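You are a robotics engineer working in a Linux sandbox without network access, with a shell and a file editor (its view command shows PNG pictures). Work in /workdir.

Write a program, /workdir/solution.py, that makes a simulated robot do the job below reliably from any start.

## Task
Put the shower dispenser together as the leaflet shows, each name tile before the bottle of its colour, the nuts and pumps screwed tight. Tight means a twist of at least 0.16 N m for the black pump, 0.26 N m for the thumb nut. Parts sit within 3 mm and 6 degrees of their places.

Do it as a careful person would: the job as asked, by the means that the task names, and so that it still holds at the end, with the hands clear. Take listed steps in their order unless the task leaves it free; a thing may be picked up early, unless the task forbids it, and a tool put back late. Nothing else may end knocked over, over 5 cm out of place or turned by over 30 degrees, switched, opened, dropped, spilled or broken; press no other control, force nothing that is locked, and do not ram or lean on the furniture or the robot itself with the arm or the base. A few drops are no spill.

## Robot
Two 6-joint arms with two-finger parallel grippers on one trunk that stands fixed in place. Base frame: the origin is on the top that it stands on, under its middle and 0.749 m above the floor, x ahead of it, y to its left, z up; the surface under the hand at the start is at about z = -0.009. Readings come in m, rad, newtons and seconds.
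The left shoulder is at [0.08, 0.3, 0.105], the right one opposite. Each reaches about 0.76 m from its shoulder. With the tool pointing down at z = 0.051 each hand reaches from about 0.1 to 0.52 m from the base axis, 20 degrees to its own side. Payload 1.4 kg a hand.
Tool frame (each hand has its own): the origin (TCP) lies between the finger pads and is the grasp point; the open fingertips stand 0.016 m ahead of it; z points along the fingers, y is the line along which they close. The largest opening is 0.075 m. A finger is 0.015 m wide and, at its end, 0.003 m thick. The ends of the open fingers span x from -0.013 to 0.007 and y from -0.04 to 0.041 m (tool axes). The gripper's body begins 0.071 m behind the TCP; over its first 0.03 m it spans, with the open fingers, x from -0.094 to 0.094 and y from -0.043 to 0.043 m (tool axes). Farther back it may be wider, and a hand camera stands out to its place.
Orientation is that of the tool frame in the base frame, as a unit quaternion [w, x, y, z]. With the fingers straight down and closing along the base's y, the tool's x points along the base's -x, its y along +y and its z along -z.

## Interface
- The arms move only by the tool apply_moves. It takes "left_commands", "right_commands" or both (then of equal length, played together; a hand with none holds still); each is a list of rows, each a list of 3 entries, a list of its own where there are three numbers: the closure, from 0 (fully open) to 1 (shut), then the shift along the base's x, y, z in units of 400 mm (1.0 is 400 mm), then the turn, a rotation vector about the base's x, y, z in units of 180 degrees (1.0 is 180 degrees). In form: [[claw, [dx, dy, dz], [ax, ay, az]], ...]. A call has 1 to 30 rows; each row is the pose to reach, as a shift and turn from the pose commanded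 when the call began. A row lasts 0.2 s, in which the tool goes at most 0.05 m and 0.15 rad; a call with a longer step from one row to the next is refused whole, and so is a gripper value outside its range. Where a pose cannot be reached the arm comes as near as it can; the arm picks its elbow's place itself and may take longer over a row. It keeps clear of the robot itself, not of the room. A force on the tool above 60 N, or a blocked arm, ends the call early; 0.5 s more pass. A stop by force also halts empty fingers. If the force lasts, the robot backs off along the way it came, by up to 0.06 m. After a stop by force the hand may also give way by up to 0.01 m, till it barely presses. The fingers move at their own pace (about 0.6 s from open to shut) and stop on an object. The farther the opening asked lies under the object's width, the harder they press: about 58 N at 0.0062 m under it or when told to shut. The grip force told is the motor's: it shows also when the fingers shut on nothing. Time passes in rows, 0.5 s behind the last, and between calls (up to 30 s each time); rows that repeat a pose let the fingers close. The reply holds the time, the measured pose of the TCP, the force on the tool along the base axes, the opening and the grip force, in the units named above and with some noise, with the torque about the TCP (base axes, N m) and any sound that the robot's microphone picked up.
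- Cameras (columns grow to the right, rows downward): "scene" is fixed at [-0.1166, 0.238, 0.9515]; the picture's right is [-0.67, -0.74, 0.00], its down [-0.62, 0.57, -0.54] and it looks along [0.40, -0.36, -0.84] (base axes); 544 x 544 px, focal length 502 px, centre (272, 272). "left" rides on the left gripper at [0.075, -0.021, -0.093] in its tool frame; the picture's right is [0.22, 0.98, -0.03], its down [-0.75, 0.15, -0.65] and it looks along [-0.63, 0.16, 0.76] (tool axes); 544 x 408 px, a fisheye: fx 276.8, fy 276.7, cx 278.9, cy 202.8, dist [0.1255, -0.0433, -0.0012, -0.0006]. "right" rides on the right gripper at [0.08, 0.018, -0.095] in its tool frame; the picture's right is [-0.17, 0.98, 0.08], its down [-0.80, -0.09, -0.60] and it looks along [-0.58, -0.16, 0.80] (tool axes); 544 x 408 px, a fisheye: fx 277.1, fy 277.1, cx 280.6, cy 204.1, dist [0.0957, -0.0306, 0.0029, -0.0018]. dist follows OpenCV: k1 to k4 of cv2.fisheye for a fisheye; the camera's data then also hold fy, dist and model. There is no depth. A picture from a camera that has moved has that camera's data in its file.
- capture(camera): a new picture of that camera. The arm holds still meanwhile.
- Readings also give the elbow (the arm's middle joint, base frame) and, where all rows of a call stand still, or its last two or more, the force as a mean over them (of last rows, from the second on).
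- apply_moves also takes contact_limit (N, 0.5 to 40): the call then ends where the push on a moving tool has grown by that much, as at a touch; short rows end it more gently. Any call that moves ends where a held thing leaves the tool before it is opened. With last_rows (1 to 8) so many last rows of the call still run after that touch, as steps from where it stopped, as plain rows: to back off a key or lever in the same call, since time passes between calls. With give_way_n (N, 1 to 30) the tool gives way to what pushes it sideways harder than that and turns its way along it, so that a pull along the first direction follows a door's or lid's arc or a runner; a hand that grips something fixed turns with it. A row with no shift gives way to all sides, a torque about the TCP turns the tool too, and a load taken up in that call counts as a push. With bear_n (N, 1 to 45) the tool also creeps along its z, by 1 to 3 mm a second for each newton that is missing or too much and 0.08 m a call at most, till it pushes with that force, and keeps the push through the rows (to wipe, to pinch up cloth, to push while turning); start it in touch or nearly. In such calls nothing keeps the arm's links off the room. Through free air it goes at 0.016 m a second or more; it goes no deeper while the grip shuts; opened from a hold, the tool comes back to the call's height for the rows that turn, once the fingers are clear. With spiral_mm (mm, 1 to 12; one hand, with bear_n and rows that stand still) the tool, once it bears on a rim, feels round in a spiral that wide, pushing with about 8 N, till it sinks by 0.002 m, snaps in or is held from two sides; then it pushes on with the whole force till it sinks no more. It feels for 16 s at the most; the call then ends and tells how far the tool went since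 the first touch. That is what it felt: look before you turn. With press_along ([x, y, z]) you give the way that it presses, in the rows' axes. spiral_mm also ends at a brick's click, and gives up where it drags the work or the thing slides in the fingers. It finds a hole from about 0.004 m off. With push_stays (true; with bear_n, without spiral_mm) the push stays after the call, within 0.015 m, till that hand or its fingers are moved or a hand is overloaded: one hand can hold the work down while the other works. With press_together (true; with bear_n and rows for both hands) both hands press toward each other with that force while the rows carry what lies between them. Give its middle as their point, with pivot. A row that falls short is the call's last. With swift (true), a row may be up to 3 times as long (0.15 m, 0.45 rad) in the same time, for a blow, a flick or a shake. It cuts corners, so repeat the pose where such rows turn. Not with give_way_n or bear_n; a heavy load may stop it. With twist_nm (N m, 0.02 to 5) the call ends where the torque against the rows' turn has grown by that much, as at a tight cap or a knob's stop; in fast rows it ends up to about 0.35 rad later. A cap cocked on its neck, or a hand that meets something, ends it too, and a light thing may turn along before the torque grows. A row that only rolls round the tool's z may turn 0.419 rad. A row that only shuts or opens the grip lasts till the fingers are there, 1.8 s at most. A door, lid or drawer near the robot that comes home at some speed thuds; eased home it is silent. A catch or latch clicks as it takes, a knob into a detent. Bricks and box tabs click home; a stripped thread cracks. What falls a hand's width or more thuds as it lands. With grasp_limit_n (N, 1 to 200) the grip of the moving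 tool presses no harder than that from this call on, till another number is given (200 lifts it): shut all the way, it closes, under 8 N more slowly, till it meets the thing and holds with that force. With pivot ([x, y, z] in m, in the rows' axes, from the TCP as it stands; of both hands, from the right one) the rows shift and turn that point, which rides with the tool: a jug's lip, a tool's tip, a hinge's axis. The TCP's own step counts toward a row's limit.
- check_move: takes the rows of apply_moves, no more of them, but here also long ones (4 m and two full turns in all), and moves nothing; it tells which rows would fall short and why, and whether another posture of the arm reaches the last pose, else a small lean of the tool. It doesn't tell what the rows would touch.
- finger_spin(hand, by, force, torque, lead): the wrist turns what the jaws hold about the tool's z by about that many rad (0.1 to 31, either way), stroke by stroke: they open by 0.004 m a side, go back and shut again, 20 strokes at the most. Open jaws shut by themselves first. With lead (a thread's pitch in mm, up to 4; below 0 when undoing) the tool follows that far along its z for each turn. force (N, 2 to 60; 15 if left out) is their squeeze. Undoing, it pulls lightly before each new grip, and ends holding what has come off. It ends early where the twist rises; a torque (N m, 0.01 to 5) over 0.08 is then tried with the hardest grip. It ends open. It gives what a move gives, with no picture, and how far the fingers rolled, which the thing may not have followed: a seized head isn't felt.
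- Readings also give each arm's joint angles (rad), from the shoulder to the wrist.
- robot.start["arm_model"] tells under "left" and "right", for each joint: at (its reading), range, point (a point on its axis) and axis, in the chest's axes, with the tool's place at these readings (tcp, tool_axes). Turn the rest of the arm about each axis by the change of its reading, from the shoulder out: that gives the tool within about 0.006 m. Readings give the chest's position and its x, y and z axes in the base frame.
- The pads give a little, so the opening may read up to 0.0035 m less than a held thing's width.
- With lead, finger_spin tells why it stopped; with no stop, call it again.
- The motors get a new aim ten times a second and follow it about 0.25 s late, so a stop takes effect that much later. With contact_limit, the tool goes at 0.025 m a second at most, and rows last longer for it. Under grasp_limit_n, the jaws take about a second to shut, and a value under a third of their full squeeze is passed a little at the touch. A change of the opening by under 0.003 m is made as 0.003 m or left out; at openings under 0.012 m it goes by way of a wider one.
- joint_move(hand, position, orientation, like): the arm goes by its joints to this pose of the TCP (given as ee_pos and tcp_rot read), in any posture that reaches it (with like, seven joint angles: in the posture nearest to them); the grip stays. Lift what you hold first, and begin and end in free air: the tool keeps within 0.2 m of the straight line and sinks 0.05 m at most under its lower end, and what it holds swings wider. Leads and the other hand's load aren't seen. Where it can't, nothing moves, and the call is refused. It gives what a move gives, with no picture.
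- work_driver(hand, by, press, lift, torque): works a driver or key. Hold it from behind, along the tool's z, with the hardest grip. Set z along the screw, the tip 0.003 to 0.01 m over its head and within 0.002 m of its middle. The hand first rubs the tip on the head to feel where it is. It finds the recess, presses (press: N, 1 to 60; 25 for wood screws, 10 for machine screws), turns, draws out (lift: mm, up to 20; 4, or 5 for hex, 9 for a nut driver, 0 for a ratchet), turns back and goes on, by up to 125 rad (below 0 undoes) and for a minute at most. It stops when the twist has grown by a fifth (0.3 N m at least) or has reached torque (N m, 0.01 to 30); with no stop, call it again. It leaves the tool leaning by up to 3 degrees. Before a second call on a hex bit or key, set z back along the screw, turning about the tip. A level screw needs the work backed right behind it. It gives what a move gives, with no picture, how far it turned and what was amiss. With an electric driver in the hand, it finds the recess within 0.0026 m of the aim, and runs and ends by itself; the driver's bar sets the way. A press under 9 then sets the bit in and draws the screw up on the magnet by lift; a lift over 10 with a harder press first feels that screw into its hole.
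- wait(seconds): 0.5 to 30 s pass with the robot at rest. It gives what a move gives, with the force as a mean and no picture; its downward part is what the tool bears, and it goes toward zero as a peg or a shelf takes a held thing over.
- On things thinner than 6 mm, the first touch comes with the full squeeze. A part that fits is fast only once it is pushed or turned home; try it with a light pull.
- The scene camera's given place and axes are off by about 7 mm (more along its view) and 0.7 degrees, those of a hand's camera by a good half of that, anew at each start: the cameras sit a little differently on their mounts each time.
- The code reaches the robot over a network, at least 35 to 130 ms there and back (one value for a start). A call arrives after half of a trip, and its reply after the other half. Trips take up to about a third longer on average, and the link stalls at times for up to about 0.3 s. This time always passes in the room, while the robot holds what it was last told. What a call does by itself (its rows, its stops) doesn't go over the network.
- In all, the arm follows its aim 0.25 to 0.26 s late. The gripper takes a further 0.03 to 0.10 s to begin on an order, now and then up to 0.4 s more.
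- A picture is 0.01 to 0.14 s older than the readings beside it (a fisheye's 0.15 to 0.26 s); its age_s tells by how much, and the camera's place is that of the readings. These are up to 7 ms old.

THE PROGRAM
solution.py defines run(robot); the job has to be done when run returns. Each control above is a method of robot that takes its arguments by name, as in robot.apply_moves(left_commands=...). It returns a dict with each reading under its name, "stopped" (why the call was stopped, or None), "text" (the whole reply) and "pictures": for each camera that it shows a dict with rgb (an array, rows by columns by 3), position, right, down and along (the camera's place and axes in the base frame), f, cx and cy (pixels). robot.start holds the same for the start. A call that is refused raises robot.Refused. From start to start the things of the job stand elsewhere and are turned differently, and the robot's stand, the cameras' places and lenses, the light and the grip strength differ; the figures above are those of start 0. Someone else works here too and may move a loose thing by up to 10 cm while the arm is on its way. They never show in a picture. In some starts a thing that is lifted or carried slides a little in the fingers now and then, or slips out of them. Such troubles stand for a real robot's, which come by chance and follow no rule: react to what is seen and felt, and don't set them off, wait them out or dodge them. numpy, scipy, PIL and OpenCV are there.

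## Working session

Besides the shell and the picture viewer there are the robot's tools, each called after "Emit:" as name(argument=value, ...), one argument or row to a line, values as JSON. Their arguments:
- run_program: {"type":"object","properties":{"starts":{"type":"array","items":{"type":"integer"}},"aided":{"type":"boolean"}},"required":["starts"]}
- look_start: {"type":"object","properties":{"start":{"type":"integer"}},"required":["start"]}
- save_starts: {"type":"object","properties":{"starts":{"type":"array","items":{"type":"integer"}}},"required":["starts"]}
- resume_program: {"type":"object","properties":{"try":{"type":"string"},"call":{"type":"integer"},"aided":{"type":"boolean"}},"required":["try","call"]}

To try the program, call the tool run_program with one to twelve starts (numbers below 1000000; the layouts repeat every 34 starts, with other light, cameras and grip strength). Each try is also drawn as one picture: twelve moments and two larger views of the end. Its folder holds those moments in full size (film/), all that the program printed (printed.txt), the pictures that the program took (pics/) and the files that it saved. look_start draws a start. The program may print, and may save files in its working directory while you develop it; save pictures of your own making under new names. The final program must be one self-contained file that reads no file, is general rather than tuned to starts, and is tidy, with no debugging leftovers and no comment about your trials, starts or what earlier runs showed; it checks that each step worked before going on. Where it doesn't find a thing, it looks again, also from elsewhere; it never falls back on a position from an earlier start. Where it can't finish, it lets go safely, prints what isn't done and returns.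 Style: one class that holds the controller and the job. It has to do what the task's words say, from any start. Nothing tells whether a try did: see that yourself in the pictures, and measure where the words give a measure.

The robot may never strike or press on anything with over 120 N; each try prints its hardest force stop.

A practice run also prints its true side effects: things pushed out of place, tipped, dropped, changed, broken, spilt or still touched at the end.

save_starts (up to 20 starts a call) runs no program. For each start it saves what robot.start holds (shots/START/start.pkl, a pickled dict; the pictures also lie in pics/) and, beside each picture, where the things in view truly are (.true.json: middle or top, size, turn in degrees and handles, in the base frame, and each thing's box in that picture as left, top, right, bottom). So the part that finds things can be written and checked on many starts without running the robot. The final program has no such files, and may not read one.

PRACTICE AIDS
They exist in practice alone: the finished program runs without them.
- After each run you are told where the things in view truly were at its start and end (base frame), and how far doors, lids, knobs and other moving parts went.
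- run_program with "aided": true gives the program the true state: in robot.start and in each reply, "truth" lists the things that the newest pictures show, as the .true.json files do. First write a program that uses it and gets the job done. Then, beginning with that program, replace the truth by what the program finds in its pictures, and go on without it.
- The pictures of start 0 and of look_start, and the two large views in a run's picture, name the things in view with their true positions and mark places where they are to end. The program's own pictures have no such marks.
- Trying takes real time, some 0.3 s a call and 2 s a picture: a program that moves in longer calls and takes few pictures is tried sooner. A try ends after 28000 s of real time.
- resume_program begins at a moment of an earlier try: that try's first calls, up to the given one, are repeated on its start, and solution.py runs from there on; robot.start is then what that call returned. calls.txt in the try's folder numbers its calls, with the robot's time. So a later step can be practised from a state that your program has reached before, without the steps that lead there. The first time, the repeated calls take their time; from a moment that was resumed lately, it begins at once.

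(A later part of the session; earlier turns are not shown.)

```bash
cd /workdir && cat src/25_parts.py src/30_vision.py
```

```text
# ---------------------------------------------------------------- the dispenser
# Nominal sizes; one common scale is measured on the stand. The stand's x runs from
# left to right, its y from the name tiles to the bottles. A part's origin is the
# middle of its underside (for a pump, of its collar's).

PITCH, ROW_Y, SLOT_Y, POST_X = 0.0751, 0.016, -0.0402, 0.1302
FLOOR_Z, PLATE_Z, POST_Z, STUD_Z = 0.008, 0.028, 0.114, 0.13
BODY_Z, NECK_Z, BAR_Z, BOSS_Z, NUT_Z = 0.1044, 0.132, 0.006, 0.004, 0.015
COLLAR_Z, TUBE_Z, TILE_Z = 0.0185, -0.085, 0.034
TABLE_SIZE, LEAFLET_SIZE, LEAFLET_SLOPE = (1.3, 0.85), (0.42, 0.3), 60 * DEG
PLACES = (-PITCH, 0, PITCH)
# The range of turns in which a thing's front faces the robot.
FACING = (-165 * DEG, -15 * DEG)
# Where step 2 shows the three bottles, in parts of the leaflet's half width and of its height.
LEAFLET_BOTTLES = np.array([(-0.32, 0.685, 0), (-0.228, 0.675, 0), (-0.135, 0.665, 0)])
# For each kind of thing: how many there are, and what share of its outline must be seen.
STOCK = {"stand": (1, 0.55), "pump holder": (1, 0.2), "tile holder": (1, 0.35), "bar": (1, 0.56),
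         "bottle": (3, 0.42), "tile": (3, 0.35), "pump": (3, 0.38), "nut": (2, 0.33)}
COLOURED = ("bottle", "tile")

# Where the parts come to rest in the stand, in the order of the leaflet.
SEATS = {"bottle": [(x, ROW_Y, FLOOR_Z) for x in PLACES], "bar": [(0, ROW_Y, POST_Z)],
         "nut": [(x, ROW_Y, 0.1266) for x in (-POST_X, POST_X)],
         "pump": [(x, ROW_Y, 0.1315) for x in (0, -PITCH, PITCH)],
         "tile": [(x, SLOT_Y, 0.016) for x in PLACES]}
# For what is screwed: its turns and its travel till it is home, the twist that it needs, and its turn in each row.
THREADS = {"nut": Record(turns=6.3, travel=0.0066, torque=0.26, pace=0.11),
           "pump": Record(turns=2.0, travel=0.0065, torque=0.16, pace=0.07)}


def pieces_of(kind):
    if kind == "stand":
        pieces = [box((0, 0, PLATE_Z / 2), (0.3, 0.11, PLATE_Z), 0.009)]
        for x in PLACES:
            pieces += [recess((x, ROW_Y, PLATE_Z), 0.0497, 0.0497, 0.0085),
                       recess((x, SLOT_Y, PLATE_Z), 0.0475, 0.0074, 0.008)]
        for x in (-POST_X, POST_X):
            pieces += [cylinder(x, ROW_Y, PLATE_Z, POST_Z, 0.007, 0.01, ends=()),
                       cylinder(x, ROW_Y, POST_Z, STUD_Z, 0.003, 0.005, ends=())]
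        return pieces
    if kind == "bottle":
        return [box((0, 0, BODY_Z / 2), (0.0477, 0.0477, BODY_Z), 0.0062, 0.0035),
                cylinder(0, 0, BODY_Z, NECK_Z, 0.011, 0.003, ends=()), rim(NECK_Z * Z, 0.0077, count=36)]
    if kind == "bar":
        strips = ((0, 0.0159, 0.2895, 0.0059), (PITCH / 2, 0, 0.049, 0.026), (0.1164, 0, 0.0567, 0.026))
        solids = [box((k * x, k * y, BAR_Z / 2), (*size, BAR_Z), 1)[0] for x, y, *size in strips for k in (1, -1)]
        return ([(np.vstack(solids), box((0, 0, BAR_Z / 2), (0.2895, 0.0377, BAR_Z), 0.009)[1])]
                + [rim((x, 0, BAR_Z), 0.013, contrast=ANY) for x in PLACES]
                + [rim((x, 0, BAR_Z), 0.004, count=8) for x in (-POST_X, POST_X)])
    if kind == "nut":
        return [cylinder(0, 0, BOSS_Z, NUT_Z, 0.013, 0.004, YELLOW, count=32), rim(NUT_Z * Z, 0.0032, count=10),
                cylinder(0, 0, 0, BOSS_Z, 0.008, 0.004, YELLOW, (-1,)), rim(0 * Z, 0.0032, -1, count=10)]
    if kind == "pump":
        return [cylinder(0, 0, 0, COLLAR_Z, 0.0154, 0.004, DARK), cylinder(0, 0, 0.034, 0.045, 0.0103, 0.004, DARK),
                cylinder(0, 0, COLLAR_Z, 0.034, 0.0045, 0.014, ends=()),
                cylinder(0, 0, TUBE_Z, 0, 0.0022, 0.005, ANY, (-1,), 6),
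                box((0.019, 0, 0.0413), (0.022, 0.0057, 0.0057), 0.003, 0.0024, DARK),
                cylinder(0.027, 0, 0.035, 0.04, 0.0028, 1, DARK, ())]
    if kind == "tile":
        return [box((0, 0, TILE_Z / 2), (0.046, 0.006, TILE_Z), 0.003)]
    if kind == "tile holder":
        return [box((0, 0, 0.008), (0.22, 0.05, 0.016), 0.008, contrast=YELLOW)]
    if kind == "pump holder":
        return [box(centre, size, 0.01, contrast=YELLOW) for centre, size in (
            ((0, 0, 0.004), (0.21, 0.08, 0.008)), ((0, 0, 0.095), (0.21, 0.05, 0.01)),
            ((-0.1, 0, 0.05), (0.01, 0.05, 0.1)), ((0.1, 0, 0.05), (0.01, 0.05, 0.1)))]
    if kind == "bar rest":
        return [box((x, 0, 0.006), (0.02, 0.05, 0.012), 1) for x in (-0.09, 0.09)]
    if kind == "table":
        return [(box((0, 0, -0.02), TABLE_SIZE + (0.04,), 1)[0], recess(0 * Z, *TABLE_SIZE, 0.02, ANY)[1])]
    if kind == "walls":
        return [box(centre, (2, 2, 2), 9) for centre in ((-1.8, 0, 0), (1.75, 0, 0), (0, 1.42, 0))]
    behind = box((0, LEAFLET_SIZE[1] / 2, -0.05), LEAFLET_SIZE + (0.1,), 1)[0]
    return [(behind, recess((0, LEAFLET_SIZE[1] / 2, 0), *LEAFLET_SIZE, 0.01, LIGHT)[1])]


def rests_of(kind, scale):
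    """The ways in which a thing may lie on the table, the usual one first."""
    return {
        "bottle": [shift(), shift(z=0.024 * scale) @ turn("y", 90 * DEG)],
        "bar": [shift(z=0.012 * scale), shift()],
        "nut": [shift(), shift(z=0.013 * scale) @ turn("y", 90 * DEG)],
        "pump": [shift(z=0.018 * scale) @ turn("y", -98 * DEG), shift(z=0.024 * scale) @ turn("y", -92 * DEG)],
        "tile": [shift(z=0.003 * scale) @ turn("x", 90 * DEG), shift()],
        "pump holder": [shift(), shift(z=0.105 * scale) @ turn("y", 90 * DEG)],
    }.get(kind, [shift()])


def make_thing(kind, pose, scale=1.0, pieces=None):
    """A thing in the room. Once it is fitted, seat is its pose in the stand's frame."""
    return Record(kind=kind, pose=pose, shape=make_shape(pieces or pieces_of(kind), scale), seat=None,
                  inspected=False, failures=[], turned=0.0, tight=kind not in THREADS)


def hand_of(arm):
    """The gripper, as a thing that hides others."""
    fingers = [box((x, sign * (arm.opening + thick) / 2, z), (0.012 - 2 * x, thick, size), 1) for sign in (1, -1)
               for x, z, thick, size in ((-0.006, 0.008, 0.006, 0.018), (-0.017, -0.014, 0.012, 0.028))]
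    return make_thing("robot", arm.tool, pieces=fingers + [box((-0.04, 0, -0.13), (0.092, 0.08, 0.204), 1),
                                                           box((0.05, 0, -0.115), (0.12, 0.07, 0.05), 1)])


def robot_fixtures(arms):
    """The scene camera's pole and the arms' feet."""
    ends = [cylinder(x, 0, bottom, top, radius, 1) for x, bottom, top, radius in (
        (0, 0, 0.065, 0.058), (0, 0, 0.12, 0.044), (-0.155, 0.52, 1, 0.07))]
    foot = [box((0, 0, -0.08), size, 1) for size in ((0.048, 0.228, 0.08), (0.088, 0.2, 0.08), (0.088, 0.11, 0.18))]
    return [make_thing("robot", shift(), pieces=ends),
            make_thing("robot", shift(z=0.105) @ turn("y", -0.346), pieces=[cylinder(0, 0, 0, 0.46, 0.027, 1)]),
            *(make_thing("robot", arm.base, pieces=foot) for arm in arms)]
# ---------------------------------------------------------------- pictures

def make_view(picture):
    """A picture with its lens and its camera's pose as the robot reads it."""
    pose = shift(*picture["position"])
    left, _, right = np.linalg.svd(np.c_[picture["right"], picture["down"], picture["along"]])
    pose[:3, :3] = left @ right
    return Record(rgb=cv2.GaussianBlur(np.asarray(picture["rgb"], np.uint8), (0, 0), 0.6), pose=pose,
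                  focal=np.array([picture["f"], picture["fy"]]),
                  centre=np.array([picture["cx"], picture["cy"]]), bend=np.r_[picture["dist"][::-1], 1])


def project(view, points):
    local = (points - view.pose[:3, 3]) @ view.pose[:3, :3]
    aside = length(local[..., :2]) + 1e-12
    angle = np.arctan2(aside, local[..., 2])
    radius = angle * np.polyval(view.bend, np.minimum(angle ** 2, 2))
    return local[..., :2] * (radius / aside)[..., None] * view.focal + view.centre


def sample(image, pixels, mode=cv2.INTER_LINEAR):
    """The image at an array of pixel positions; zero outside it."""
    if not pixels.size:
        return np.zeros(pixels.shape[:-1] + image.shape[2:], image.dtype)
    values = cv2.remap(image, pixels.astype(np.float32).reshape(len(pixels), -1, 2), None, mode)
    return values.reshape(pixels.shape[:-1] + image.shape[2:])


def free_mask(view):
    """Non-zero where the picture shows neither the hand nor its own border."""
    mask = np.zeros(view.rgb.shape[:2], np.uint8)
    mask[3:-3, 3:-3] = 1
    rows, columns = np.indices(mask.shape)
    mask[np.hypot(columns - view.centre[0], rows - view.centre[1]) > 1.1 * view.focal[0]] = 0
    tool, opening = view.pose @ invert(view.arm.camera), view.opening
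    sections = ((0.016, -0.006, 0.003), (-0.012, -0.03, 0.008), (-0.06, -0.075, 0.028), (-0.08, -0.075, 0.028))
    hulls = [[(x, sign * (opening / 2 + y), z) for z, back, thick in pair for x in (back, 0.0055) for y in (0, thick)]
             for sign in (1, -1) for pair in zip(sections, sections[1:])]
    hulls.append(list(itertools.product((-0.1, 0.005), (-0.06, 0, 0.06), (-0.06, -0.2))))
    for hull in hulls:
        outline = cv2.convexHull(project(view, apply(tool, np.array(hull))).round().astype(np.int32))
        cv2.fillConvexPoly(mask, outline, 0)
    return cv2.erode(mask, np.ones((5, 5), np.uint8))


def in_sight(view, points, blockers=()):
    """Which points the view shows, given things that may hide them."""
    seen, blockers = sample(view.free, project(view, points), cv2.INTER_NEAREST) > 0, [*blockers, *view.blockers]
    if seen.any() and blockers:
        eye, middle = view.pose[:3, 3], points[seen].mean(0)
        centres = np.array([centre_of(thing) for thing in blockers]) - eye
        along = np.clip(centres @ unit(middle - eye), 0, length(middle - eye))
        aside = length(centres - along[:, None] * unit(middle - eye)) - length(points[seen] - middle).max()
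        for thing, distance in zip(blockers, aside):
            if distance < thing.shape.radius:
                seen[seen] = ~hidden_by(thing.shape, thing.pose, eye, points[seen], 0.001)
    return seen


def outline(view, shape, pose, blockers=()):
    """The shape's visible edge points, their outward normals in the picture and their contrasts."""
    eye = (view.pose[:3, 3] - pose[:3, 3]) @ pose[:3, :3]
    points, tangent, face, beyond, rounding, contrast = np.split(shape.edges, [3, 6, 9, 12, 13], 1)
    toward = unit(eye - points)
    outward = np.cross(tangent, toward)
    crease = (dot(beyond, toward) > 0) & (dot(beyond, face) < 0.5)
    seen = (dot(face, toward) >= 0) & (length(outward) > 0.3) & ~(crease & (rounding[:, 0] > 0))
    seen &= ~(crease & ((dot(beyond, toward) > dot(face, toward)) | contrast.any(1)))
    outward = unit(outward)
    local = points + rounding * outward
    world = apply(pose, local)
    seen[seen] = in_sight(view, world[seen], blockers)
    seen[seen] = ~hidden_by(shape, pose, view.pose[:3, 3], world[seen], -0.0018)
    pixels = project(view, world[seen])
    along = unit(project(view, apply(pose, local[seen] + 1e-4 * tangent[seen])) - pixels)
    return Record(view=view, points=local[seen], pixels=pixels, along=along,
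                  normals=along[:, ::-1] * [-1, 1], contrast=contrast[seen], index=np.flatnonzero(seen))


def edge_strength(trace, offsets):
    """For each edge point, how much the picture looks like that edge at offsets along its normal."""
    steps = np.r_[offsets[0] - 1, offsets[0] - 0.5, offsets, offsets[-1] + 0.5, offsets[-1] + 1]
    pixels = trace.pixels[:, None] + steps[:, None] * trace.normals[:, None]
    lanes = np.array([sample(trace.view.rgb, pixels + k * trace.along[:, None]) for k in (-1.5, 0, 1.5)], np.float32)
    lanes /= lanes.mean((0, 2), keepdims=True) + 20
    profile = lanes.mean(0)
    across = profile[:, :-4] - profile[:, 4:]
    lengthwise = length(lanes[0] - lanes[2])[:, 2:-2] / 1.5
    strength = np.where(trace.contrast.any(1)[:, None], dot(across, trace.contrast[:, None]), length(across))
    free = sample(trace.view.free, pixels[:, 2:-2], cv2.INTER_NEAREST)
    return np.maximum(strength - lengthwise, 0) * free


def edge_candidates(trace, reach, keep=3):
    """Offsets (px) and weights of the best few edges near each edge point."""
    offsets = np.arange(-np.ceil(reach), np.ceil(reach) + 0.1, 0.5)
    strength = edge_strength(trace, offsets)
    before, at, after = strength[:, :-2], strength[:, 1:-1], strength[:, 2:]
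    peaks = np.where((at > before) & (at >= after) & (np.minimum(before, after) > 0), at, 0)
    places = offsets[1:-1] + 0.25 * (after - before) / np.maximum(2 * at - before - after, 1e-6) * (peaks > 0)
    best = np.argsort(-peaks, 1)[:, :keep]
    peaks = np.take_along_axis(peaks, best, 1)
    weights = peaks ** 2 / (peaks ** 2 + 0.06 ** 2) * np.sqrt(peaks / (peaks[:, :1] + 1e-9))
    return np.take_along_axis(places, best, 1), weights


def agreement(trace):
    """For each edge point, from 0 to 1, how well an edge in the picture bears it out."""
    places, weights = edge_candidates(trace, 3)
    return (weights * np.exp(-(places / 1.3) ** 2)).max(1)


def fit_outline(views, shape, pose, spread, reaches, blockers=(), growth=0.0):
    """Move the shape until its outline lies on edges of the pictures.

    spread (6 x n) spans the likely steps from the given pose, and growth is the likely
    change in size; reaches (m) says how far to look for edges in each round. Gives the
    pose, the factor in size, the number of edge points in sight, and the share found of
    all of them and of those whose contrast is known.
    """
    spread = np.block([[spread, np.zeros((6, 1))], [np.zeros(spread.shape[1]), growth]])
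    moved = np.zeros(spread.shape[1])
    start, pieces = pose, [(shape.solids, shape.edges)]
    for reach in reaches:
        traces = [t for t in (outline(v, shape, pose, blockers) for v in views) if len(t.points) > 3]
        if not traces:
            break
        for trace in traces:
            world = apply(pose, trace.points)
            span = max(2.0, reach * trace.view.focal[0] / length(world - trace.view.pose[:3, 3]).mean())
            trace.places, trace.weights = edge_candidates(trace, span)
            slope = dot(project(trace.view, world + 1e-4 * np.eye(3)[:, None]) - trace.pixels, trace.normals).T / 1e-4
            lever = world - pose[:3, 3]
            trace.slope = np.c_[slope, np.cross(lever, slope), dot(lever, slope)] @ spread
            trace.span = np.full((len(world), 1), span)
        slope, places, weights, span = (np.vstack([getattr(t, name) for t in traces])
                                        for name in ("slope", "places", "weights", "span"))
        step = np.zeros_like(moved)
        for share in (0.7, 0.5, 0.35, 0.25, 0.25):
            width = np.maximum(share * span, 0.7)
            pull = weights * np.exp(-0.5 * ((places - (slope @ step)[:, None]) / width) ** 2)
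            pull /= (pull.sum(1, keepdims=True) + 0.3) * width ** 2
            step = np.linalg.solve(slope.T @ (slope * pull.sum(1)[:, None]) + np.eye(len(step)),
                                   slope.T @ dot(pull, places) - moved)
        moved += step
        pose, shape = nudge(start, spread[:6] @ moved), make_shape(pieces, 1 + spread[6] @ moved)
    traces = [outline(view, shape, pose, blockers) for view in views]
    found, marked = np.hstack([(agreement(trace), trace.contrast.any(1)) for trace in traces] + [([], [])])
    return Record(pose=pose, factor=1 + spread[6] @ moved, count=len(found), share=found.sum() / (len(found) + 5),
                  marked_share=found @ marked / (marked.sum() + 5))
```

```bash
cd /workdir && cat src/35_calibration.py src/40_finding.py src/45_grips.py
```

```text
# ---------------------------------------------------------------- calibration

CELL = 0.002
MAP_X, MAP_Y = np.arange(-0.2, 0.8, CELL), np.arange(-0.92, 0.92, CELL)


def map_pixels(view, height):
    """Where each cell of the table map, raised to the given height, lies in the picture."""
    x, y = np.meshgrid(MAP_X[::4] + 1.5 * CELL, MAP_Y[::4] + 1.5 * CELL, indexing="ij")
    points = np.stack([x, y, np.full_like(x, height)], -1)
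    ray = view.pose[:3, 3] - points
    layers = np.dstack([project(view, points), length(ray) / ray[..., 2]]).astype(np.float32)
    layers = cv2.resize(layers, (len(MAP_Y), len(MAP_X)))
    pixels = np.ascontiguousarray(layers[..., :2])
    return pixels, sample(view.free, pixels, cv2.INTER_NEAREST) * (layers[..., 2] < 2.2)


def table_pattern(view):
    """The faint pattern of the table as seen from above, and where a whole patch of it shows."""
    pixels, seen = map_pixels(view, 0)
    grey = sample(np.log(cv2.cvtColor(view.rgb, cv2.COLOR_RGB2GRAY).astype(np.float32) + 8), pixels)
    detail = cv2.GaussianBlur(grey, (0, 0), 0.7) - cv2.GaussianBlur(grey, (0, 0), 3)
    usable = cv2.erode(seen * (np.abs(detail) < 0.11), np.ones((27, 27), np.uint8))
    return np.clip(128 + 1000 * detail, 0, 255).astype(np.uint8), usable[::12, ::12].copy()


def patch_offset(patch, window):
    """How far from the window's middle the patch fits, or None if that isn't clear."""
    scores = cv2.matchTemplate(window, patch, cv2.TM_CCOEFF_NORMED)
    _, best, _, (column, row) = cv2.minMaxLoc(scores)
    near = scores[row - 1:row + 2, column - 1:column + 2]
    if best < 0.7 or near.shape != (3, 3):
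        return None
    mixed = (near[0, 2] + near[2, 0] - near[0, 0] - near[2, 2]) / 4
    sharpness = np.array([[3 * best - near[:, 1].sum(), mixed], [mixed, 3 * best - near[1].sum()]])
    if np.linalg.eigvalsh(sharpness)[0] < 0.04:
        return None
    fine = np.linalg.solve(sharpness, [near[2, 1] - near[0, 1], near[1, 2] - near[1, 0]]) / 2
    return fine + [row, column] - len(scores) // 2


def match_table(views, reach):
    """Rows of two view numbers and the rays by which both see one spot of the table."""
    patterns, usable = zip(*(table_pattern(view) for view in views))
    usable = np.array(usable)
    eyes = np.array([view.pose[:3, 3] for view in views])
    matches = []
    for i, j in np.argwhere(usable[:, 4:-4, 4:-4].sum(0) > 1) + 4:
        spot = np.array([MAP_X[12 * i], MAP_Y[12 * j], 0])
        first, *others = sorted(np.flatnonzero(usable[:, i, j]), key=lambda n: length(eyes[n] - spot))
        patch, window = (np.s_[12 * i - r:12 * i + r + 1, 12 * j - r:12 * j + r + 1] for r in (12, 12 + reach))
        for other in others:
            offset = patch_offset(patterns[first][patch], patterns[other][window])
            if offset is not None:
                matches.append(np.r_[first, other, unit(spot - eyes[first]) @ views[first].pose[:3, :3],
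                                     unit(spot + np.r_[CELL * offset, 0] - eyes[other]) @ views[other].pose[:3, :3]])
    return np.array(matches).reshape(-1, 8)


def match_equations(poses, matches, tolerance):
    """Normal equations of the matches for a shift and turn of each camera."""
    first, second = matches[:, :2].T.astype(int)
    ray, seen = (np.einsum("nij,nj->ni", poses[n, :3, :3], r)
                 for n, r in ((first, matches[:, 2:5]), (second, matches[:, 5:])))
    ray /= ray[:, 2:]
    lever = -ray * poses[first, 2, 3:]
    baseline = poses[first, :3, 3] - poses[second, :3, 3]
    aside = unit(np.cross(seen, baseline))
    axes = np.stack([aside, np.cross(seen, aside)], 1)
    expected = unit(baseline + lever)[:, None]
    miss = dot(axes, expected)
    by_spot = (axes - miss[..., None] * expected) / length(baseline + lever)[:, None, None]
    by_eye = by_spot - dot(by_spot, ray[:, None])[..., None] * Z
    rows = np.concatenate([by_eye, np.cross(lever[:, None], by_eye), -by_spot, np.cross(axes, seen[:, None]),
                           miss[..., None]], -1)
    rows *= (1 / tolerance / (2 + np.cumsum(miss ** 2, 1) / tolerance ** 2))[..., None]
    size = 6 * len(poses) + 1
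    index = np.c_[6 * first[:, None] + np.arange(6), 6 * second[:, None] + np.arange(6), np.full(len(first), size - 1)]
    normal = np.bincount((index[:, :, None] * size + index[:, None]).ravel(),
                         (rows.swapaxes(1, 2) @ rows).ravel(), size ** 2).reshape(size, size)
    return normal[:-1, :-1], normal[:-1, -1]


def set_trim(arm, trim):
    arm.trim = trim
    arm.base = nudge(arm.stated_base, trim[BASE_TRIMS])
    arm.camera = nudge(arm.stated_camera, trim[CAMERA_TRIMS])


def read_joints(reply, name, side):
    swing, shoulder, _, elbow, pitch, yaw, roll = reply[name + "_joint angles"]
    return np.array([-side * swing, shoulder, elbow, pitch, side * (np.pi / 2 - yaw), -side * roll])


def make_arm(start, name, side):
    base = shift(0.06, 0.3 * side, 0.105)
    reading = read_joints(start, name, side)
    arm = Record(name=name, side=side, stated_base=base, reading=reading, command=reading, heading=0.0, closure=0.0,
                 stated_camera=invert(tool_pose(base, reading)) @ make_view(start["pictures"][name]).pose,
                 drag=0.0, trail=[], part=None, grasp=None, width=0.0)
    set_trim(arm, TRIM_MEAN)
    return arm


def calibrate(arms, views, reaches):
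    """Set the arms' trims and the views' poses so that all views agree on the table's pattern."""
    count = 6 * len(views)
    mean = np.r_[np.zeros(count), TRIM_MEAN, TRIM_MEAN]
    spread = np.r_[np.full(count, 0.07 * DEG), TRIM_SPREAD, TRIM_SPREAD]
    trims = dict(zip((arm.name for arm in arms), np.arange(count, len(mean)).reshape(2, -1)))
    state = np.r_[mean[:count], arms[0].trim, arms[1].trim]
    for reach in reaches:
        matches = match_table(views, reach)
        for tolerance in np.geomspace(0.002 * reach, 0.001 + 0.0001 * reach, 6 + reach // 5):
            effect = np.zeros((count, len(state)))
            for arm in arms:
                set_trim(arm, state[trims[arm.name]])
            for n, view in enumerate(views):
                arm, own = view.arm, np.s_[6 * n:6 * n + 6]
                q = view.reading + view.terms @ arm.trim[JOINT_TRIMS] + state[own]
                tool = tool_pose(arm.base, q)
                view.pose = tool @ arm.camera
                by_base = np.eye(6)
                by_base[:3, 3:] = np.cross(view.pose[:3, 3] - arm.base[:3, 3], np.eye(3))
                effect[own, own] = jacobian(arm.base, q, view.pose[:3, 3])
                effect[own, trims[arm.name]] = np.c_[effect[own, own] @ view.terms,
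                                                     np.kron(np.eye(2), tool[:3, :3]), by_base]
            normal, slope = match_equations(np.array([view.pose for view in views]), matches, tolerance)
            state = state - np.linalg.solve(effect.T @ normal @ effect + np.diag(spread ** -2),
                                            effect.T @ slope + (state - mean) / spread ** 2)
        for view in views:
            view.free = free_mask(view)
    return len(matches)
# ---------------------------------------------------------------- finding things

def flat(across, turning, up=0.0005, tipping=0.0):
    """Spread of a pose for fit_outline."""
    return np.diag([across, across, up, tipping, tipping, turning])


def paint(mask, points, value):
    """Fill the points' hull in a mask of the table map."""
    cells = (points[:, 1::-1] - [MAP_Y[0], MAP_X[0]]) / CELL
    cv2.fillConvexPoly(mask, cv2.convexHull(cells.astype(np.int32)), value)


def bare_area(table, things):
    """A mask of the map: the table less what stands on it."""
    area = np.full((len(MAP_X), len(MAP_Y)), table is None, np.uint8)
    if table:
        paint(area, corners_of(table)[0], 1)
    for corners in itertools.chain(*map(corners_of, things)):
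        if corners[:, 2].min() < 0.02 and corners[:, 2].max() > 0.0135:
            paint(area, corners, 0)
    return cv2.erode(area, np.ones((5, 5), np.uint8))


def raised_areas(things):
    """For the height of each upper face of the things, a mask of the map."""
    areas = {}
    for corners in itertools.chain(*map(corners_of, things)):
        if np.ptp(corners[:, :2], axis=0).min() > 0.021:
            paint(areas.setdefault(round(corners[:, 2].max(), 3), 0 * bare_area(None, [])), corners, 1)
    return areas


def mosaic(views, height, blockers):
    """The detail of all views, laid over each other on the table map raised to the given height."""
    total = np.zeros((len(MAP_X), len(MAP_Y), 3), np.float32)
    count = np.zeros(total.shape[:2], np.float32)
    solids = [corners for thing in blockers for corners in corners_of(thing) if corners[:, 2].max() > height + 0.02]
    for view in views:
        pixels, seen = map_pixels(view, height)
        eye = view.pose[:3, 3]
        for corners in solids:
            drop = np.clip(eye[2] - corners[:, 2:], 0.05, eye[2] - height)
            paint(seen, eye + (corners - eye) * (eye[2] - height) / drop, 0)
        detail = np.log(view.rgb + np.float32(15))
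        detail -= cv2.blur(detail, (31, 31))
        cv2.accumulate(sample(detail, pixels), total, seen)
        count += seen
    return total / (count[..., None] + 1)


def peaks_of(scores, count):
    """Rows and columns of the highest scores that lie apart."""
    for _ in range(count):
        cell = cv2.minMaxLoc(scores)[3]
        cv2.circle(scores, cell, 10, 0, -1)
        yield cell[::-1]


def plan_view(shape, rest):
    """Height of the resting shape's main outline from above, and its points, directions and contrasts."""
    above = Record(pose=shift(0.01, 0.02, 20) @ turn("x", np.pi), focal=1, centre=1, bend=[1], free=np.ones((3, 3)),
                   blockers=[])
    trace = outline(above, shape, rest)
    points = apply(rest, trace.points)
    level = np.abs(points[:, 2] - points[:, 2:]) < 0.009
    chosen = np.flatnonzero(level[level.sum(1).argmax()])
    chosen = chosen[np.linspace(0, len(chosen) - 1, min(len(chosen), 60)).astype(int)]
    directions = np.arctan2(-trace.normals[chosen, 1], trace.normals[chosen, 0])
    return points[chosen, 2].mean(), points[chosen], directions, trace.contrast[chosen]


def likely_poses(views, shape, rest, yaws, area, blockers, count):
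    """The poses on the table, within the area (a mask of the map), that fit the pictures best."""
    height, points, directions, contrasts = plan_view(shape, rest)
    detail = mosaic(views, height, blockers)
    along_x, along_y = (cv2.Sobel(detail, -1, dx, 1 - dx, scale=0.25) for dx in (0, 1))
    rows, columns = np.nonzero(area)
    top, bottom, left, right = rows.min(), rows.max() + 1, columns.min(), columns.max() + 1
    pad = int(length(points).max() / CELL) + 2

    @functools.cache
    def response(sector, contrast):
        cosine, sine = math.cos(sector * np.pi / 8), math.sin(sector * np.pi / 8)
        across, along = cosine * along_x + sine * along_y, cosine * along_y - sine * along_x
        if any(contrast):
            across, along = (cv2.transform(slope, -np.array([contrast])) for slope in (across, along))
        else:
            across, along = (np.sqrt(cv2.transform(slope ** 2, np.ones((1, 3)))) for slope in (across, along))
        strength = cv2.dilate(np.maximum(across - np.abs(along), 0), None) ** 2
        return np.pad((255 * strength / (strength + 0.07 ** 2)).astype(np.uint8), pad)

    best = np.zeros((bottom - top, right - left), np.float32)
    best_yaw = np.zeros_like(best)
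    sides = (directions * 2 / np.pi).round().astype(int) % 4
    for yaw in np.arange(*yaws, 2.5 / pad):
        cells = (apply(turn("z", yaw), points)[:, :2] / CELL).round().astype(int) + pad
        sectors = ((directions + yaw) * 8 / np.pi).round() % np.where(contrasts.any(1), 16, 8)
        sums = [np.full(best.shape, 1 + 40 * n, np.uint16) for n in np.bincount(sides)]
        for (i, j), side, sector, contrast in zip(cells, sides, sectors, contrasts):
            sums[side] += response(sector, tuple(contrast))[top + i:bottom + i, left + j:right + j]
        score = np.prod(sums, 0, np.float32)
        best_yaw[score > best] = yaw
        np.maximum(best, score, out=best)
    best *= area[top:bottom, left:right]
    return [shift(MAP_X[top + i], MAP_Y[left + j]) @ turn("z", float(best_yaw[i, j])) @ rest
            for i, j in peaks_of(best, count)]


def poses_by_darkness(views, shape, rest, yaws, area, blockers, count):
    """The like for a black thing: its first solid lies on one of the darkest spots, and all turns are tried."""
    darkness = -cv2.GaussianBlur(mosaic(views, rest[2, 3], blockers).max(-1), (0, 0), 3) * area
    for i, j in peaks_of(darkness, count):
        poses = shift(MAP_X[i], MAP_Y[j]) @ turn("z", np.arange(*yaws, 0.26)) @ rest @ shift(*-shape.solids[0, :3])
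        near = best_views(views, Record(shape=shape, pose=poses[0]), blockers, 5)
        yield max((fit_outline(near, shape, pose, flat(0.004, 0.15, 0.003, 0.1), (0.008, 0.005), blockers)
                   for pose in poses), key=lambda fit: fit.share).pose


def shows(view, thing, blockers):
    return len(outline(view, thing.shape, thing.pose, blockers).points) > 10


def best_views(views, thing, blockers, count=7):
    """The views that show most of the thing from nearby."""
    points = apply(thing.pose, thing.shape.edges[::9, :3])
    worth = [in_sight(v, points, blockers).mean() / length(v.pose[:3, 3] - centre_of(thing)) for v in views]
    return [views[n] for n in np.argsort(worth)[::-1][:count] if worth[n]]


def fit_leaflet(views, table, blockers):
    """The best fit of the leaflet, which stands in the far half of the table."""
    guesses = [make_thing("leaflet", table.pose @ shift(x, y, 0.007) @ turn("x", LEAFLET_SLOPE))
               for x, y in zip(*grid(np.linspace(-0.18, 0.18, 7), (0.1, 0.15, 0.2, 0.25)))]
    return max((fit_outline(best_views(views, guess, blockers), guess.shape, guess.pose, flat(0.04, 0.15, 0.002, 0.005),
                            (0.06, 0.04, 0.03, 0.02, 0.01, 0.006), blockers, 0.05) for guess in guesses),
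               key=lambda fit: fit.share)


def best_roll(views, thing, blockers):
    """The thing's pose, turned about its own axis to where its outline off that axis fits the views best."""
    solids, edges, turns = thing.shape.solids, thing.shape.edges, turn("z", np.arange(0, 360, 3) * DEG)
    edges = edges[(edges[:, 12] > 0) & edges[:, :2].any(1)]
    turned = np.vstack([np.c_[edges[:, :12] @ np.kron(np.eye(4), way[:3, :3].T), edges[:, 12:]] for way in turns])
    traces = [outline(view, Record(solids=solids[solids[:, 6] > 0], edges=turned), thing.pose, blockers)
              for view in views]
    scores = sum(np.bincount(trace.index // len(edges), agreement(trace) - 0.25, len(turns)) for trace in traces)
    return thing.pose @ turns[np.argmax(scores)]


def colours_at(views, points, blockers):
    seen = [sample(view.rgb, project(view, points))[in_sight(view, points, blockers)] for view in views]
    return np.vstack(seen + [(0, 0, 0)]) + 3.0


def name_up(views, tile, blockers):
    """The pose of a tile that lies flat, turned round if its lettering is not in its upper half."""
    stripes = np.linspace((-0.7, 1, 0), (0.7, 1, 0), 9) + np.outer((0.26, 0.5, 0.74), Z)[:, None]
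    low, middle, high = (colours_at(views, apply(tile.pose, s * tile.shape.high), blockers).mean() for s in stripes)
    turned = abs(low - middle) > abs(high - middle)
    return tile.pose @ shift(z=tile.shape.high[2] * turned) @ turn("y", np.pi * turned)


def boss_down(views, nut, blockers):
    """The pose of a nut that lies on a face, turned over if its hole is seen on top of the boss."""
    poses = [nut.pose, nut.pose @ shift(z=2 * nut.shape.solids[0, 2]) @ turn("x", np.pi)]
    traces = [[outline(view, nut.shape, pose, blockers) for view in views] for pose in poses]
    found = [sum(agreement(trace) @ (trace.contrast == DARK).all(1) for trace in row) for row in traces]
    return poses[int(found[1] > 1.5 * found[0] + 3)]


def redness_at(views, points, blockers):
    """A number that is high for orange, near zero for cream and low for teal."""
    red, green, _ = colours_at(views, points, blockers).T
    return np.median(np.log(red / green))


def redness_of(views, thing, blockers):
    points = thing.shape.centre + np.array([(-0.4, 0, 0.2), (0, 0, 0.25), (0.4, 0, 0.2)]) * thing.shape.high
    return redness_at(views, apply(thing.pose, points), blockers)


def colour_order(views, leaflet, blockers):
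    """For teal, cream and orange, the place (0 to 2 from the left) that step 2 of the leaflet gives it."""
    spots = apply(leaflet.pose, LEAFLET_BOTTLES * leaflet.shape.high)
    return np.argsort([redness_at(views, spot[None], blockers) for spot in spots])
# ---------------------------------------------------------------- grips

def hold(height, width, out, cost=0.0, around=0, flip=0):
    """A place for the fingers on a part.

    It has the height of the point held, the part's width there, how far out on the fingers the point lies, a cost,
    and the turns (deg) of the fingers round the part's axis and round its front.
    """
    return height, width, out, cost, around, flip


# turns: the ways round its axis (deg) in which the part is the same to the fingers.
# leans: of the tool against the part's axis (deg), the best one first; above zero the camera is on top.
# back: how far the open hand stands off. lever: how far from its axis the part has to fit.
# mouths: where it may stick on the way down: the height over its seat, the level on the part that sticks, its play.
# tilts: by how much (deg) its top may lean to the stand's front as it goes in.
GRIPS = {
    "bottle": Record(turns=range(0, 360, 90), tilts=(0,),
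                     holds=(hold(0.09, 0.0475, 0), hold(0.07, 0.0475, 0), hold(0.05, 0.0475, 0, 0.5),
                            hold(0.092, 0.0475, 0.012, 3), *(hold(0.12, 0.022, 0.007, 8, way) for way in (0, 30, 60))),
                     leans=(0, -85, -70, -55, -40, -30, -20, -10, 10, 20, 30, 45, 60, 70, 80),
                     back=0.045, weight=0.8, lever=0.024, mouths=((0.02, 0, 0.0012),)),
    "bar": Record(turns=(0, 180), tilts=(0, 2, 4),
                  holds=(hold(0.006, 0.038, 0.0035), hold(0.006, 0.038, 0.008, 6), hold(0.006, 0.038, 0.0115, 8)),
                  leans=(0, -40, -30, -20, -10, 10, 20, 30, 40),
                  back=0.035, weight=1.5, lever=0.09, mouths=((0.026, 0, 0.0015), (0.017, 0, 0.0011))),
    "nut": Record(turns=range(0, 360, 15), tilts=(0,),
                  holds=(hold(0.0105, 0.026, 0.008), hold(0.0125, 0.026, 0.008, 0.5), hold(0.0145, 0.026, 0.008, 1.5),
                         hold(0.005, 0.026, 0.01, 4), *(hold(0.0075, 0.015, 0.009, 8, way, 90) for way in (90, -90))),
                  leans=(0, -160, -139, -110, -90, -70, -50, -40, -30, -20, -10, 10, 20, 35, 54, 70, 90, 110, 145, 175),
                  back=0.035, weight=0.3, lever=0.007, mouths=((0.0034, 0, 0.001),)),
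    "pump": Record(turns=range(0, 360, 12), tilts=(0,),
                   holds=(hold(0.011, 0.031, 0.007), hold(0.005, 0.031, 0.009, 1), hold(0.014, 0.031, 0.01, 0.7),
                          hold(-0.03, 0.0044, 0.008, 4), hold(-0.055, 0.0044, 0.008, 5),
                          hold(-0.078, 0.0044, 0.008, 7), hold(0.04, 0.02, 0.009, 8)),
                   leans=(-60, -130, -115, -100, -88, -80, -70, -48, -36, 36, 48, 60, 72, 84, 100, 115, 130),
                   back=0.04, weight=0.3, lever=0.01, mouths=((0.0935, TUBE_Z, 0.004), (0.0085, 0, 0.0012))),
    "tile": Record(turns=(0, 180), tilts=(0, 3, 6),
                   holds=(hold(0.026, 0.046, 0.007, 0, 90), hold(0.03, 0.046, 0.009, 0.5, 90),
                          hold(0.027, 0.046, 0.0138, 2, 90), hold(0.028, 0.006, 0.006, 3),
                          hold(0.022, 0.046, 0.0195, 6, 90),
                          *(hold(0.017, 0.034, 0.018, 7, way, 90) for way in (90, -90))),
                   leans=(-35, -115, -100, -85, -72, -60, -53, -46, -25, -15, 0, 15, 25, 35, 46, 53, 70, 85, 100, 115),
                   back=0.035, weight=0.1, lever=0.03, mouths=((0.012, 0, 0.0009),)),
}
# How far a part is raised off the table before it is carried.
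LIFT = 0.025
# How far the bar is left to slide down the studs, since the fingertips reach below it.
BAR_SLIDE = 0.008


def grips_of(part, scale):
    """The ways (hold and lean x turn) to hold the part: the tool's poses in its frame, the widths and the costs."""
    spec, solids = GRIPS[part.kind], part.shape.solids
    ways = np.array([(*place, lean * DEG) for place in spec.holds for lean in spec.leans])
    ways[:, :2] *= scale
    height, width, out, cost, around, flip, lean = ways.T[..., None]
    poses = (shift(z=height) @ turn("z", np.array(spec.turns) * DEG) @ turn("y", flip * DEG) @ turn("z", around * DEG)
             @ turn("y", np.pi + lean) @ shift(0.002, 0, -out))
    out_of_sight = 60 * np.maximum(-height * np.sin(lean) - 0.025, 0)
    edge_on = 12 * np.maximum(1 - np.abs(lean / DEG - 36) / 35, 0) * (part.kind == "tile") * (around > 0)
    costs = np.tile(cost + out_of_sight + edge_on + (np.abs(lean) - np.abs(lean[0])) ** 2, len(spec.turns))
    for row, tools, level, size, end_on in zip(costs, poses, height, width.flat, flip):
        untouched = solids[(solids[:, 0] != 0) | (np.abs(solids[:, 2] - level) > solids[:, 5] + 1e-6 + end_on)]
        for bodies, opening, margin in ((solids, size + SPARE, 0.003), (untouched, size, 0.0048 * scale)):
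            balls = carry(tools, hand_balls(0, opening)).reshape(-1, 4)
            free = distance_to(bodies, balls[:, :3]) - balls[:, 3]
            row[free.reshape(len(row), -1).min(1) < margin] = np.inf
    return poses, np.broadcast_to(width, costs.shape), costs


def squeeze(free, snug, least, price):
    """The cost of so little room: 5 where it is snug, then up to the price more, and infinite under the least."""
    cost = 5 * snug / np.maximum(free, snug) + price * np.maximum(snug - free, 0) / (snug - least)
    return np.where(free > least, cost, np.inf)


def rise_of(part, scale):
    """How far over its seat the part is lined up."""
    return GRIPS[part.kind].mouths[0][0] * scale + 0.011
```

```bash
cd /workdir && cat src/50_motion.py src/55_paths.py
```

```text
# ---------------------------------------------------------------- the job

# How much more twist is given than is asked for.
TWIST_MARGIN = 1.25
PARKED = np.array([0, -0.45, 1.15, 1.33, 0, 0])
# Postures (shoulder to roll) that keep the hand high and near its base, and the swings to look from.
SURVEY = (((-0.1, 1.3, 1.45, -0.8, 1.9), (-1.4, -0.7, 0, 0.7, 1.4)), ((-0.5, 1.9, 1.45, -1.2, 1.7), (1.2, 0, -1.2)),
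          ((-0.3, 1.45, 1.45, 0, 0), (-0.8, 0, 0.8)), ((-0.5, 1.9, 1.45, 1.2, -1.7), (1.2, 0, -1.2)),
          ((-0.1, 1.3, 1.45, 0.8, -1.9), (-1.4, -0.7, 0, 0.7, 1.4)))


class DispenserAssembly:
    """Controls both arms and does the job. A step that doesn't work raises RuntimeError."""

    def __init__(self, robot):
        self.robot = robot
        self.random = np.random.default_rng(0)
        self.arms = [make_arm(robot.start, "left", 1), make_arm(robot.start, "right", -1)]
        self.things = []
        self.stand = self.table = self.order = self.reply = self.move = None
        self.scale = 1.0
        self.read(robot.start)

    # ------------------------------------------------------------ moving

    def read(self, reply):
        """Take in the readings and work out where the hands truly are."""
        self.reply = reply
        for arm in self.arms:
            reading = read_joints(reply, arm.name, arm.side)
            arm.heading = np.clip(arm.heading + (reading[0] - arm.reading[0]) / TRIM_MEAN[10], -1, 1)
            arm.reading = reading
            arm.q = reading + self.error(arm, reading)
            arm.tool = tool_pose(arm.base, arm.q)
            arm.opening = reply[arm.name + "_gripper_width"]
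            if arm.part:
                arm.part.pose = arm.tool @ invert(arm.grasp)

    def error(self, arm, q):
        return error_terms(q, arm.heading) @ arm.trim[JOINT_TRIMS]

    def sag(self, arm, q):
        """How far the joints give under the part that the hand holds."""
        weight = GRIPS[arm.part.kind].weight if arm.part else 0.0
        return -weight * jacobian(arm.base, q, tool_pose(arm.base, q)[:3, 3])[2] / STIFFNESS

    def send(self, arm, aims, **options):
        """Command these true joint angles, one row for each; says whether a limit on the twist ended the move."""
        if not (self.room(arm, np.array(aims)) > -0.15).all():
            raise RuntimeError("a pose is out of reach")
        commands = np.clip([q - self.error(arm, q) - self.sag(arm, q) for q in aims], JOINT_LOW, JOINT_HIGH)
        commands = subdivide([arm.command, *commands], 0.048)
        for first in range(0, len(commands), 30):
            origin, batch = tool_pose(arm.stated_base, arm.command), commands[first:first + 30]
            steps = [gap(origin, pose) for pose in tool_pose(arm.stated_base, batch)]
            rows = [[arm.closure, (step[:3] / 0.4).tolist(), (step[3:] / np.pi).tolist()] for step in steps]
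            self.read(self.robot.apply_moves(**{arm.name + "_commands": rows}, **options))
            arm.command, stop = batch[-1], self.reply["stopped"] or ""
            if stop or "out of reach" in self.reply["text"]:
                self.hold_still(arm)
                if "torque" not in stop and (stop or length(arm.reading - commands[-1]) > 0.08):
                    raise RuntimeError(stop or "the %s arm falls short" % arm.name)
                return bool(stop)
        return False

    def hold_still(self, stopped):
        """Make the measured poses the commanded ones, which are unknown for both arms once one has been stopped."""
        for arm in (self.other(stopped), stopped):
            arm.command = arm.reading
            with contextlib.suppress(self.robot.Refused):
                self.read(self.robot.joint_move(hand=arm.name, position=self.reply[arm.name + "_ee_pos"],
                                                orientation=self.reply[arm.name + "_tcp_rot"],
                                                like=self.reply[arm.name + "_joint angles"]))

    def follow(self, arm, aims):
        """Move through these joint angles, each joint's command leading by its friction."""
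        leading = aims + 0.88 * lead_for(arm, aims, np.tanh(np.diff([arm.q, *aims], axis=0) * len(aims) / 0.004))
        self.send(arm, [*leading, leading[-1], leading[-1], aims[-1]])

    def glide(self, arm, goal, step=0.008):
        """Move the tool in a straight line, by step (m) in each row."""
        self.follow(arm, joint_angles(arm.base, between(arm.tool, goal, step)))

    def settle(self, arm, goal, tolerance=0.001, point=0 * Z, weights=np.diag([1, 1, 0.5, 0.03, 0.03, 0.03])):
        """Coax a few joints at a time through their friction until this point of the tool is where it should be.

        What the friction turns out to be beyond the expected is kept as the arm's drag.
        """
        goal = goal @ shift(*point)
        choices = weights @ jacobian(arm.base, arm.q, goal[:3, 3]) * JOINT_SETS[:, None]
        for _ in range(9):
            miss, start = weights @ gap(arm.tool @ shift(*point), goal), arm.q
            if np.abs(miss).max() < tolerance:
                return
            steps = np.linalg.pinv(choices) @ miss * JOINT_SETS
            leads = lead_for(arm, [start], np.sign(steps))
            doubts = JERK * np.abs(leads) + 0.1 * np.abs(steps)
            left = np.c_[dot(choices, steps[:, None]) - miss, length(choices * doubts[:, None])]
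            best = (length(left) + (self.room(arm, start + steps) < min(self.room(arm, start), -0.005) - 1e-4)).argmin()
            step = steps[best] / max(1, length(steps[best]) / 0.08)
            self.send(arm, [start + step + np.clip(0.2 * step, -0.002, 0.002) + leads[best]] * 3 + [start + step])
            made = (arm.q - start) * np.sign(step)
            lack = np.clip(0.6 * (np.abs(step) - made), -0.008, 0.008) + 0.0015 * (made < 0.0015)
            arm.drag = np.clip(arm.drag + lack * [step < 0, step > 0], -0.5 * DEAD_BAND, 0.025)
        arm.drag = 0.5 * arm.drag

    def dip(self, arm, depth):
        """Lower or raise the hand by the shoulder alone, which keeps its aim."""
        angle = -depth / jacobian(arm.base, arm.q, arm.tool[:3, 3])[2, 1]
        self.follow(arm, arm.q + np.outer(np.linspace(0, angle, 5)[1:], np.eye(6)[1]))

    def open_to(self, arm, opening, force=200):
        arm.closure = float(np.clip(1 - opening / FULL_OPENING, 0, 1))
        for _ in range(4):
            self.send(arm, [arm.q] * 2, grasp_limit_n=force)
            if abs(arm.opening - opening) < 0.003 or self.reply[arm.name + "_finger_force"] > min(0.8 * force, 25):
                return
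    # ------------------------------------------------------------ keeping clear

    def other(self, arm):
        return self.arms[arm is self.arms[0]]

    def besides(self, *excepted):
        return [thing for thing in self.things if not any(thing is other for other in excepted)]

    def room(self, arm, q):
        """How far the joints are from their limits; negative where they can't take these angles."""
        points, axes, _ = linkage(shift(), q)
        outreach = dot(points[..., 4, :], np.cross(axes[..., 1, :], Z))
        q = q - arm.trim[:6]
        room = np.minimum(np.minimum(q - JOINT_LOW, JOINT_HIGH - q).min(-1) - 0.03, 4 * (outreach - 0.06))
        return np.nan_to_num(room, nan=-1.0)

    def balls(self, arm, q, opening=None):
        """Balls that fill the hand (as it is, or empty with this opening) and the arm, for each row of joint angles."""
        points, axes, tool = linkage(arm.base, q)
        local = hand_balls(arm.side, opening or arm.opening)
        local[:, 3] += TILT_DOUBT * np.maximum(-local[:, 2], 0)
        if arm.part and not opening:
            edges = arm.part.shape.edges[::7]
            local = np.r_[local, np.c_[apply(invert(arm.grasp), edges[:, :3]), edges[:, 12]]]
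        return carry(tool, local), link_balls(points, axes)

    def clearances(self, arm, q, things, opening=None):
        """For each row of joint angles, the distances (up to 0.04) to each thing, to both arms and to the table.

        With an opening, this looks ahead to an empty hand that works while the other arm is parked.
        While a bottle is unaccounted for, the table counts as that high.
        """
        hand, links = self.balls(arm, q, opening)
        balls = np.concatenate([hand, links[:, 2:]], 1)
        posture = PARKED if opening else self.other(arm).q
        others = np.concatenate(self.balls(self.other(arm), posture[None]), 1)[0]
        others = np.r_[others[others[:, 3] > 0.013], others[::6]] + [0, 0, 0, 0.013]
        other = make_thing("robot", shift(), pieces=[cluster(others)])
        columns = [clearance(balls, thing) for thing in [*things, other]]
        offsets, upper_arm = hand[..., :3] - links[:, :1, :3], links[:, 3:4, :3] - links[:, :1, :3]
        offsets -= np.clip(dot(offsets, upper_arm) / dot(upper_arm, upper_arm), 0, 1)[..., None] * upper_arm
        table = 0.12 * (self.missing("bottle") > 0)
        columns += [(length(offsets) - hand[..., 3]).min(1) - 0.045, (balls[..., 2] - balls[..., 3]).min(1) - table]
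        return np.minimum(np.stack(columns, 1), 0.04)

    def connect(self, arm, ends):
        """A clear joint path between the ends, if any: the shortest in a random road map that is tested as needed."""
        things = self.besides(arm.part)
        tightest = self.clearances(arm, ends, things) - 0.002
        least_room = min(0, self.room(arm, ends).min()) - 0.001

        def clear(q):
            away = length(tool_pose(arm.base, q)[:, None, :3, 3] - tool_pose(arm.base, ends)[:, :3, 3])
            margin = np.minimum((tightest + 6 * berth * away[..., None]).min(1), berth)
            return (self.clearances(arm, q, things) > margin).all(1) & (self.room(arm, q) > least_room)

        for count, berth in ((0, 0.02), (150, 0.02), (400, 0.02), (400, 0.01), (900, 0.005)):
            nodes = self.random.dirichlet([0.4] * 3, count) @ [*ends, PARKED]
            nodes += self.random.normal(size=(count, 6)) * self.random.uniform(0.03, 0.2 + count / 1500, (count, 1))
            nodes = np.vstack([nodes, *arm.trail[:count]])
            nodes = np.r_[ends, nodes[clear(nodes)]]
            roads = length((nodes[:, None] - nodes) * [1, 1, 0.8, 0.6, 0.5, 0.3]) + 0.05
            path = shortest_way(roads ** (1 + count / 1000), lambda pair: clear(subdivide(nodes[pair], 0.008)).all())
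            if path:
                arm.trail = [*nodes[path], *arm.trail[:20]]
                return list(nodes[path[1:]])
        return []

    def route(self, arm, goal):
        """A clear joint path to the goal; if no shorter one is found, the arm folds up to swing round."""
        if not self.room(arm, goal) > -0.03:
            raise RuntimeError("a pose is out of reach")
        for spread in (None, 0.1, 0.3):
            folded = [np.r_[self.random.normal(q[0], spread), PARKED[1:]] for q in (arm.q, goal) if spread]
            stops = np.array([arm.q, *folded, goal])
            free = (self.clearances(arm, stops, self.besides(arm.part)).min(1) > 0.02) & (self.room(arm, stops) > 0)
            legs = [free[1:-1].all() and self.connect(arm, stops[n:n + 2]) for n in range(len(stops) - 1)]
            if all(legs):
                return np.vstack([arm.q, *legs])
        raise RuntimeError("there is no clear way for the %s arm" % arm.name)

    def travel(self, arm, goal):
        """Go to these joint angles by a clear way, slowly where it is tight."""
        if not self.other(arm).part and goal is not PARKED:
            self.park(self.other(arm))
        path, aims, arm.drag = self.route(arm, goal), [], 0.0
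        for leg in zip(path, path[1:]):
            steps = subdivide(leg, 0.004)
            free = self.clearances(arm, steps, self.besides(arm.part)).min(1)
            rows = np.cumsum(0.004 / np.clip(1.1 * np.minimum(free, 0.008 * np.arange(len(free), 0, -1)), 0.008, 1))
            aims.extend(steps[np.flatnonzero(np.diff(np.floor(rows), append=-1))])
        self.follow(arm, np.array(aims))

    def parked(self, arm):
        return np.abs(arm.q - PARKED).max() < 0.1

    def park(self, arm):
        if not self.parked(arm):
            self.travel(arm, PARKED)
```

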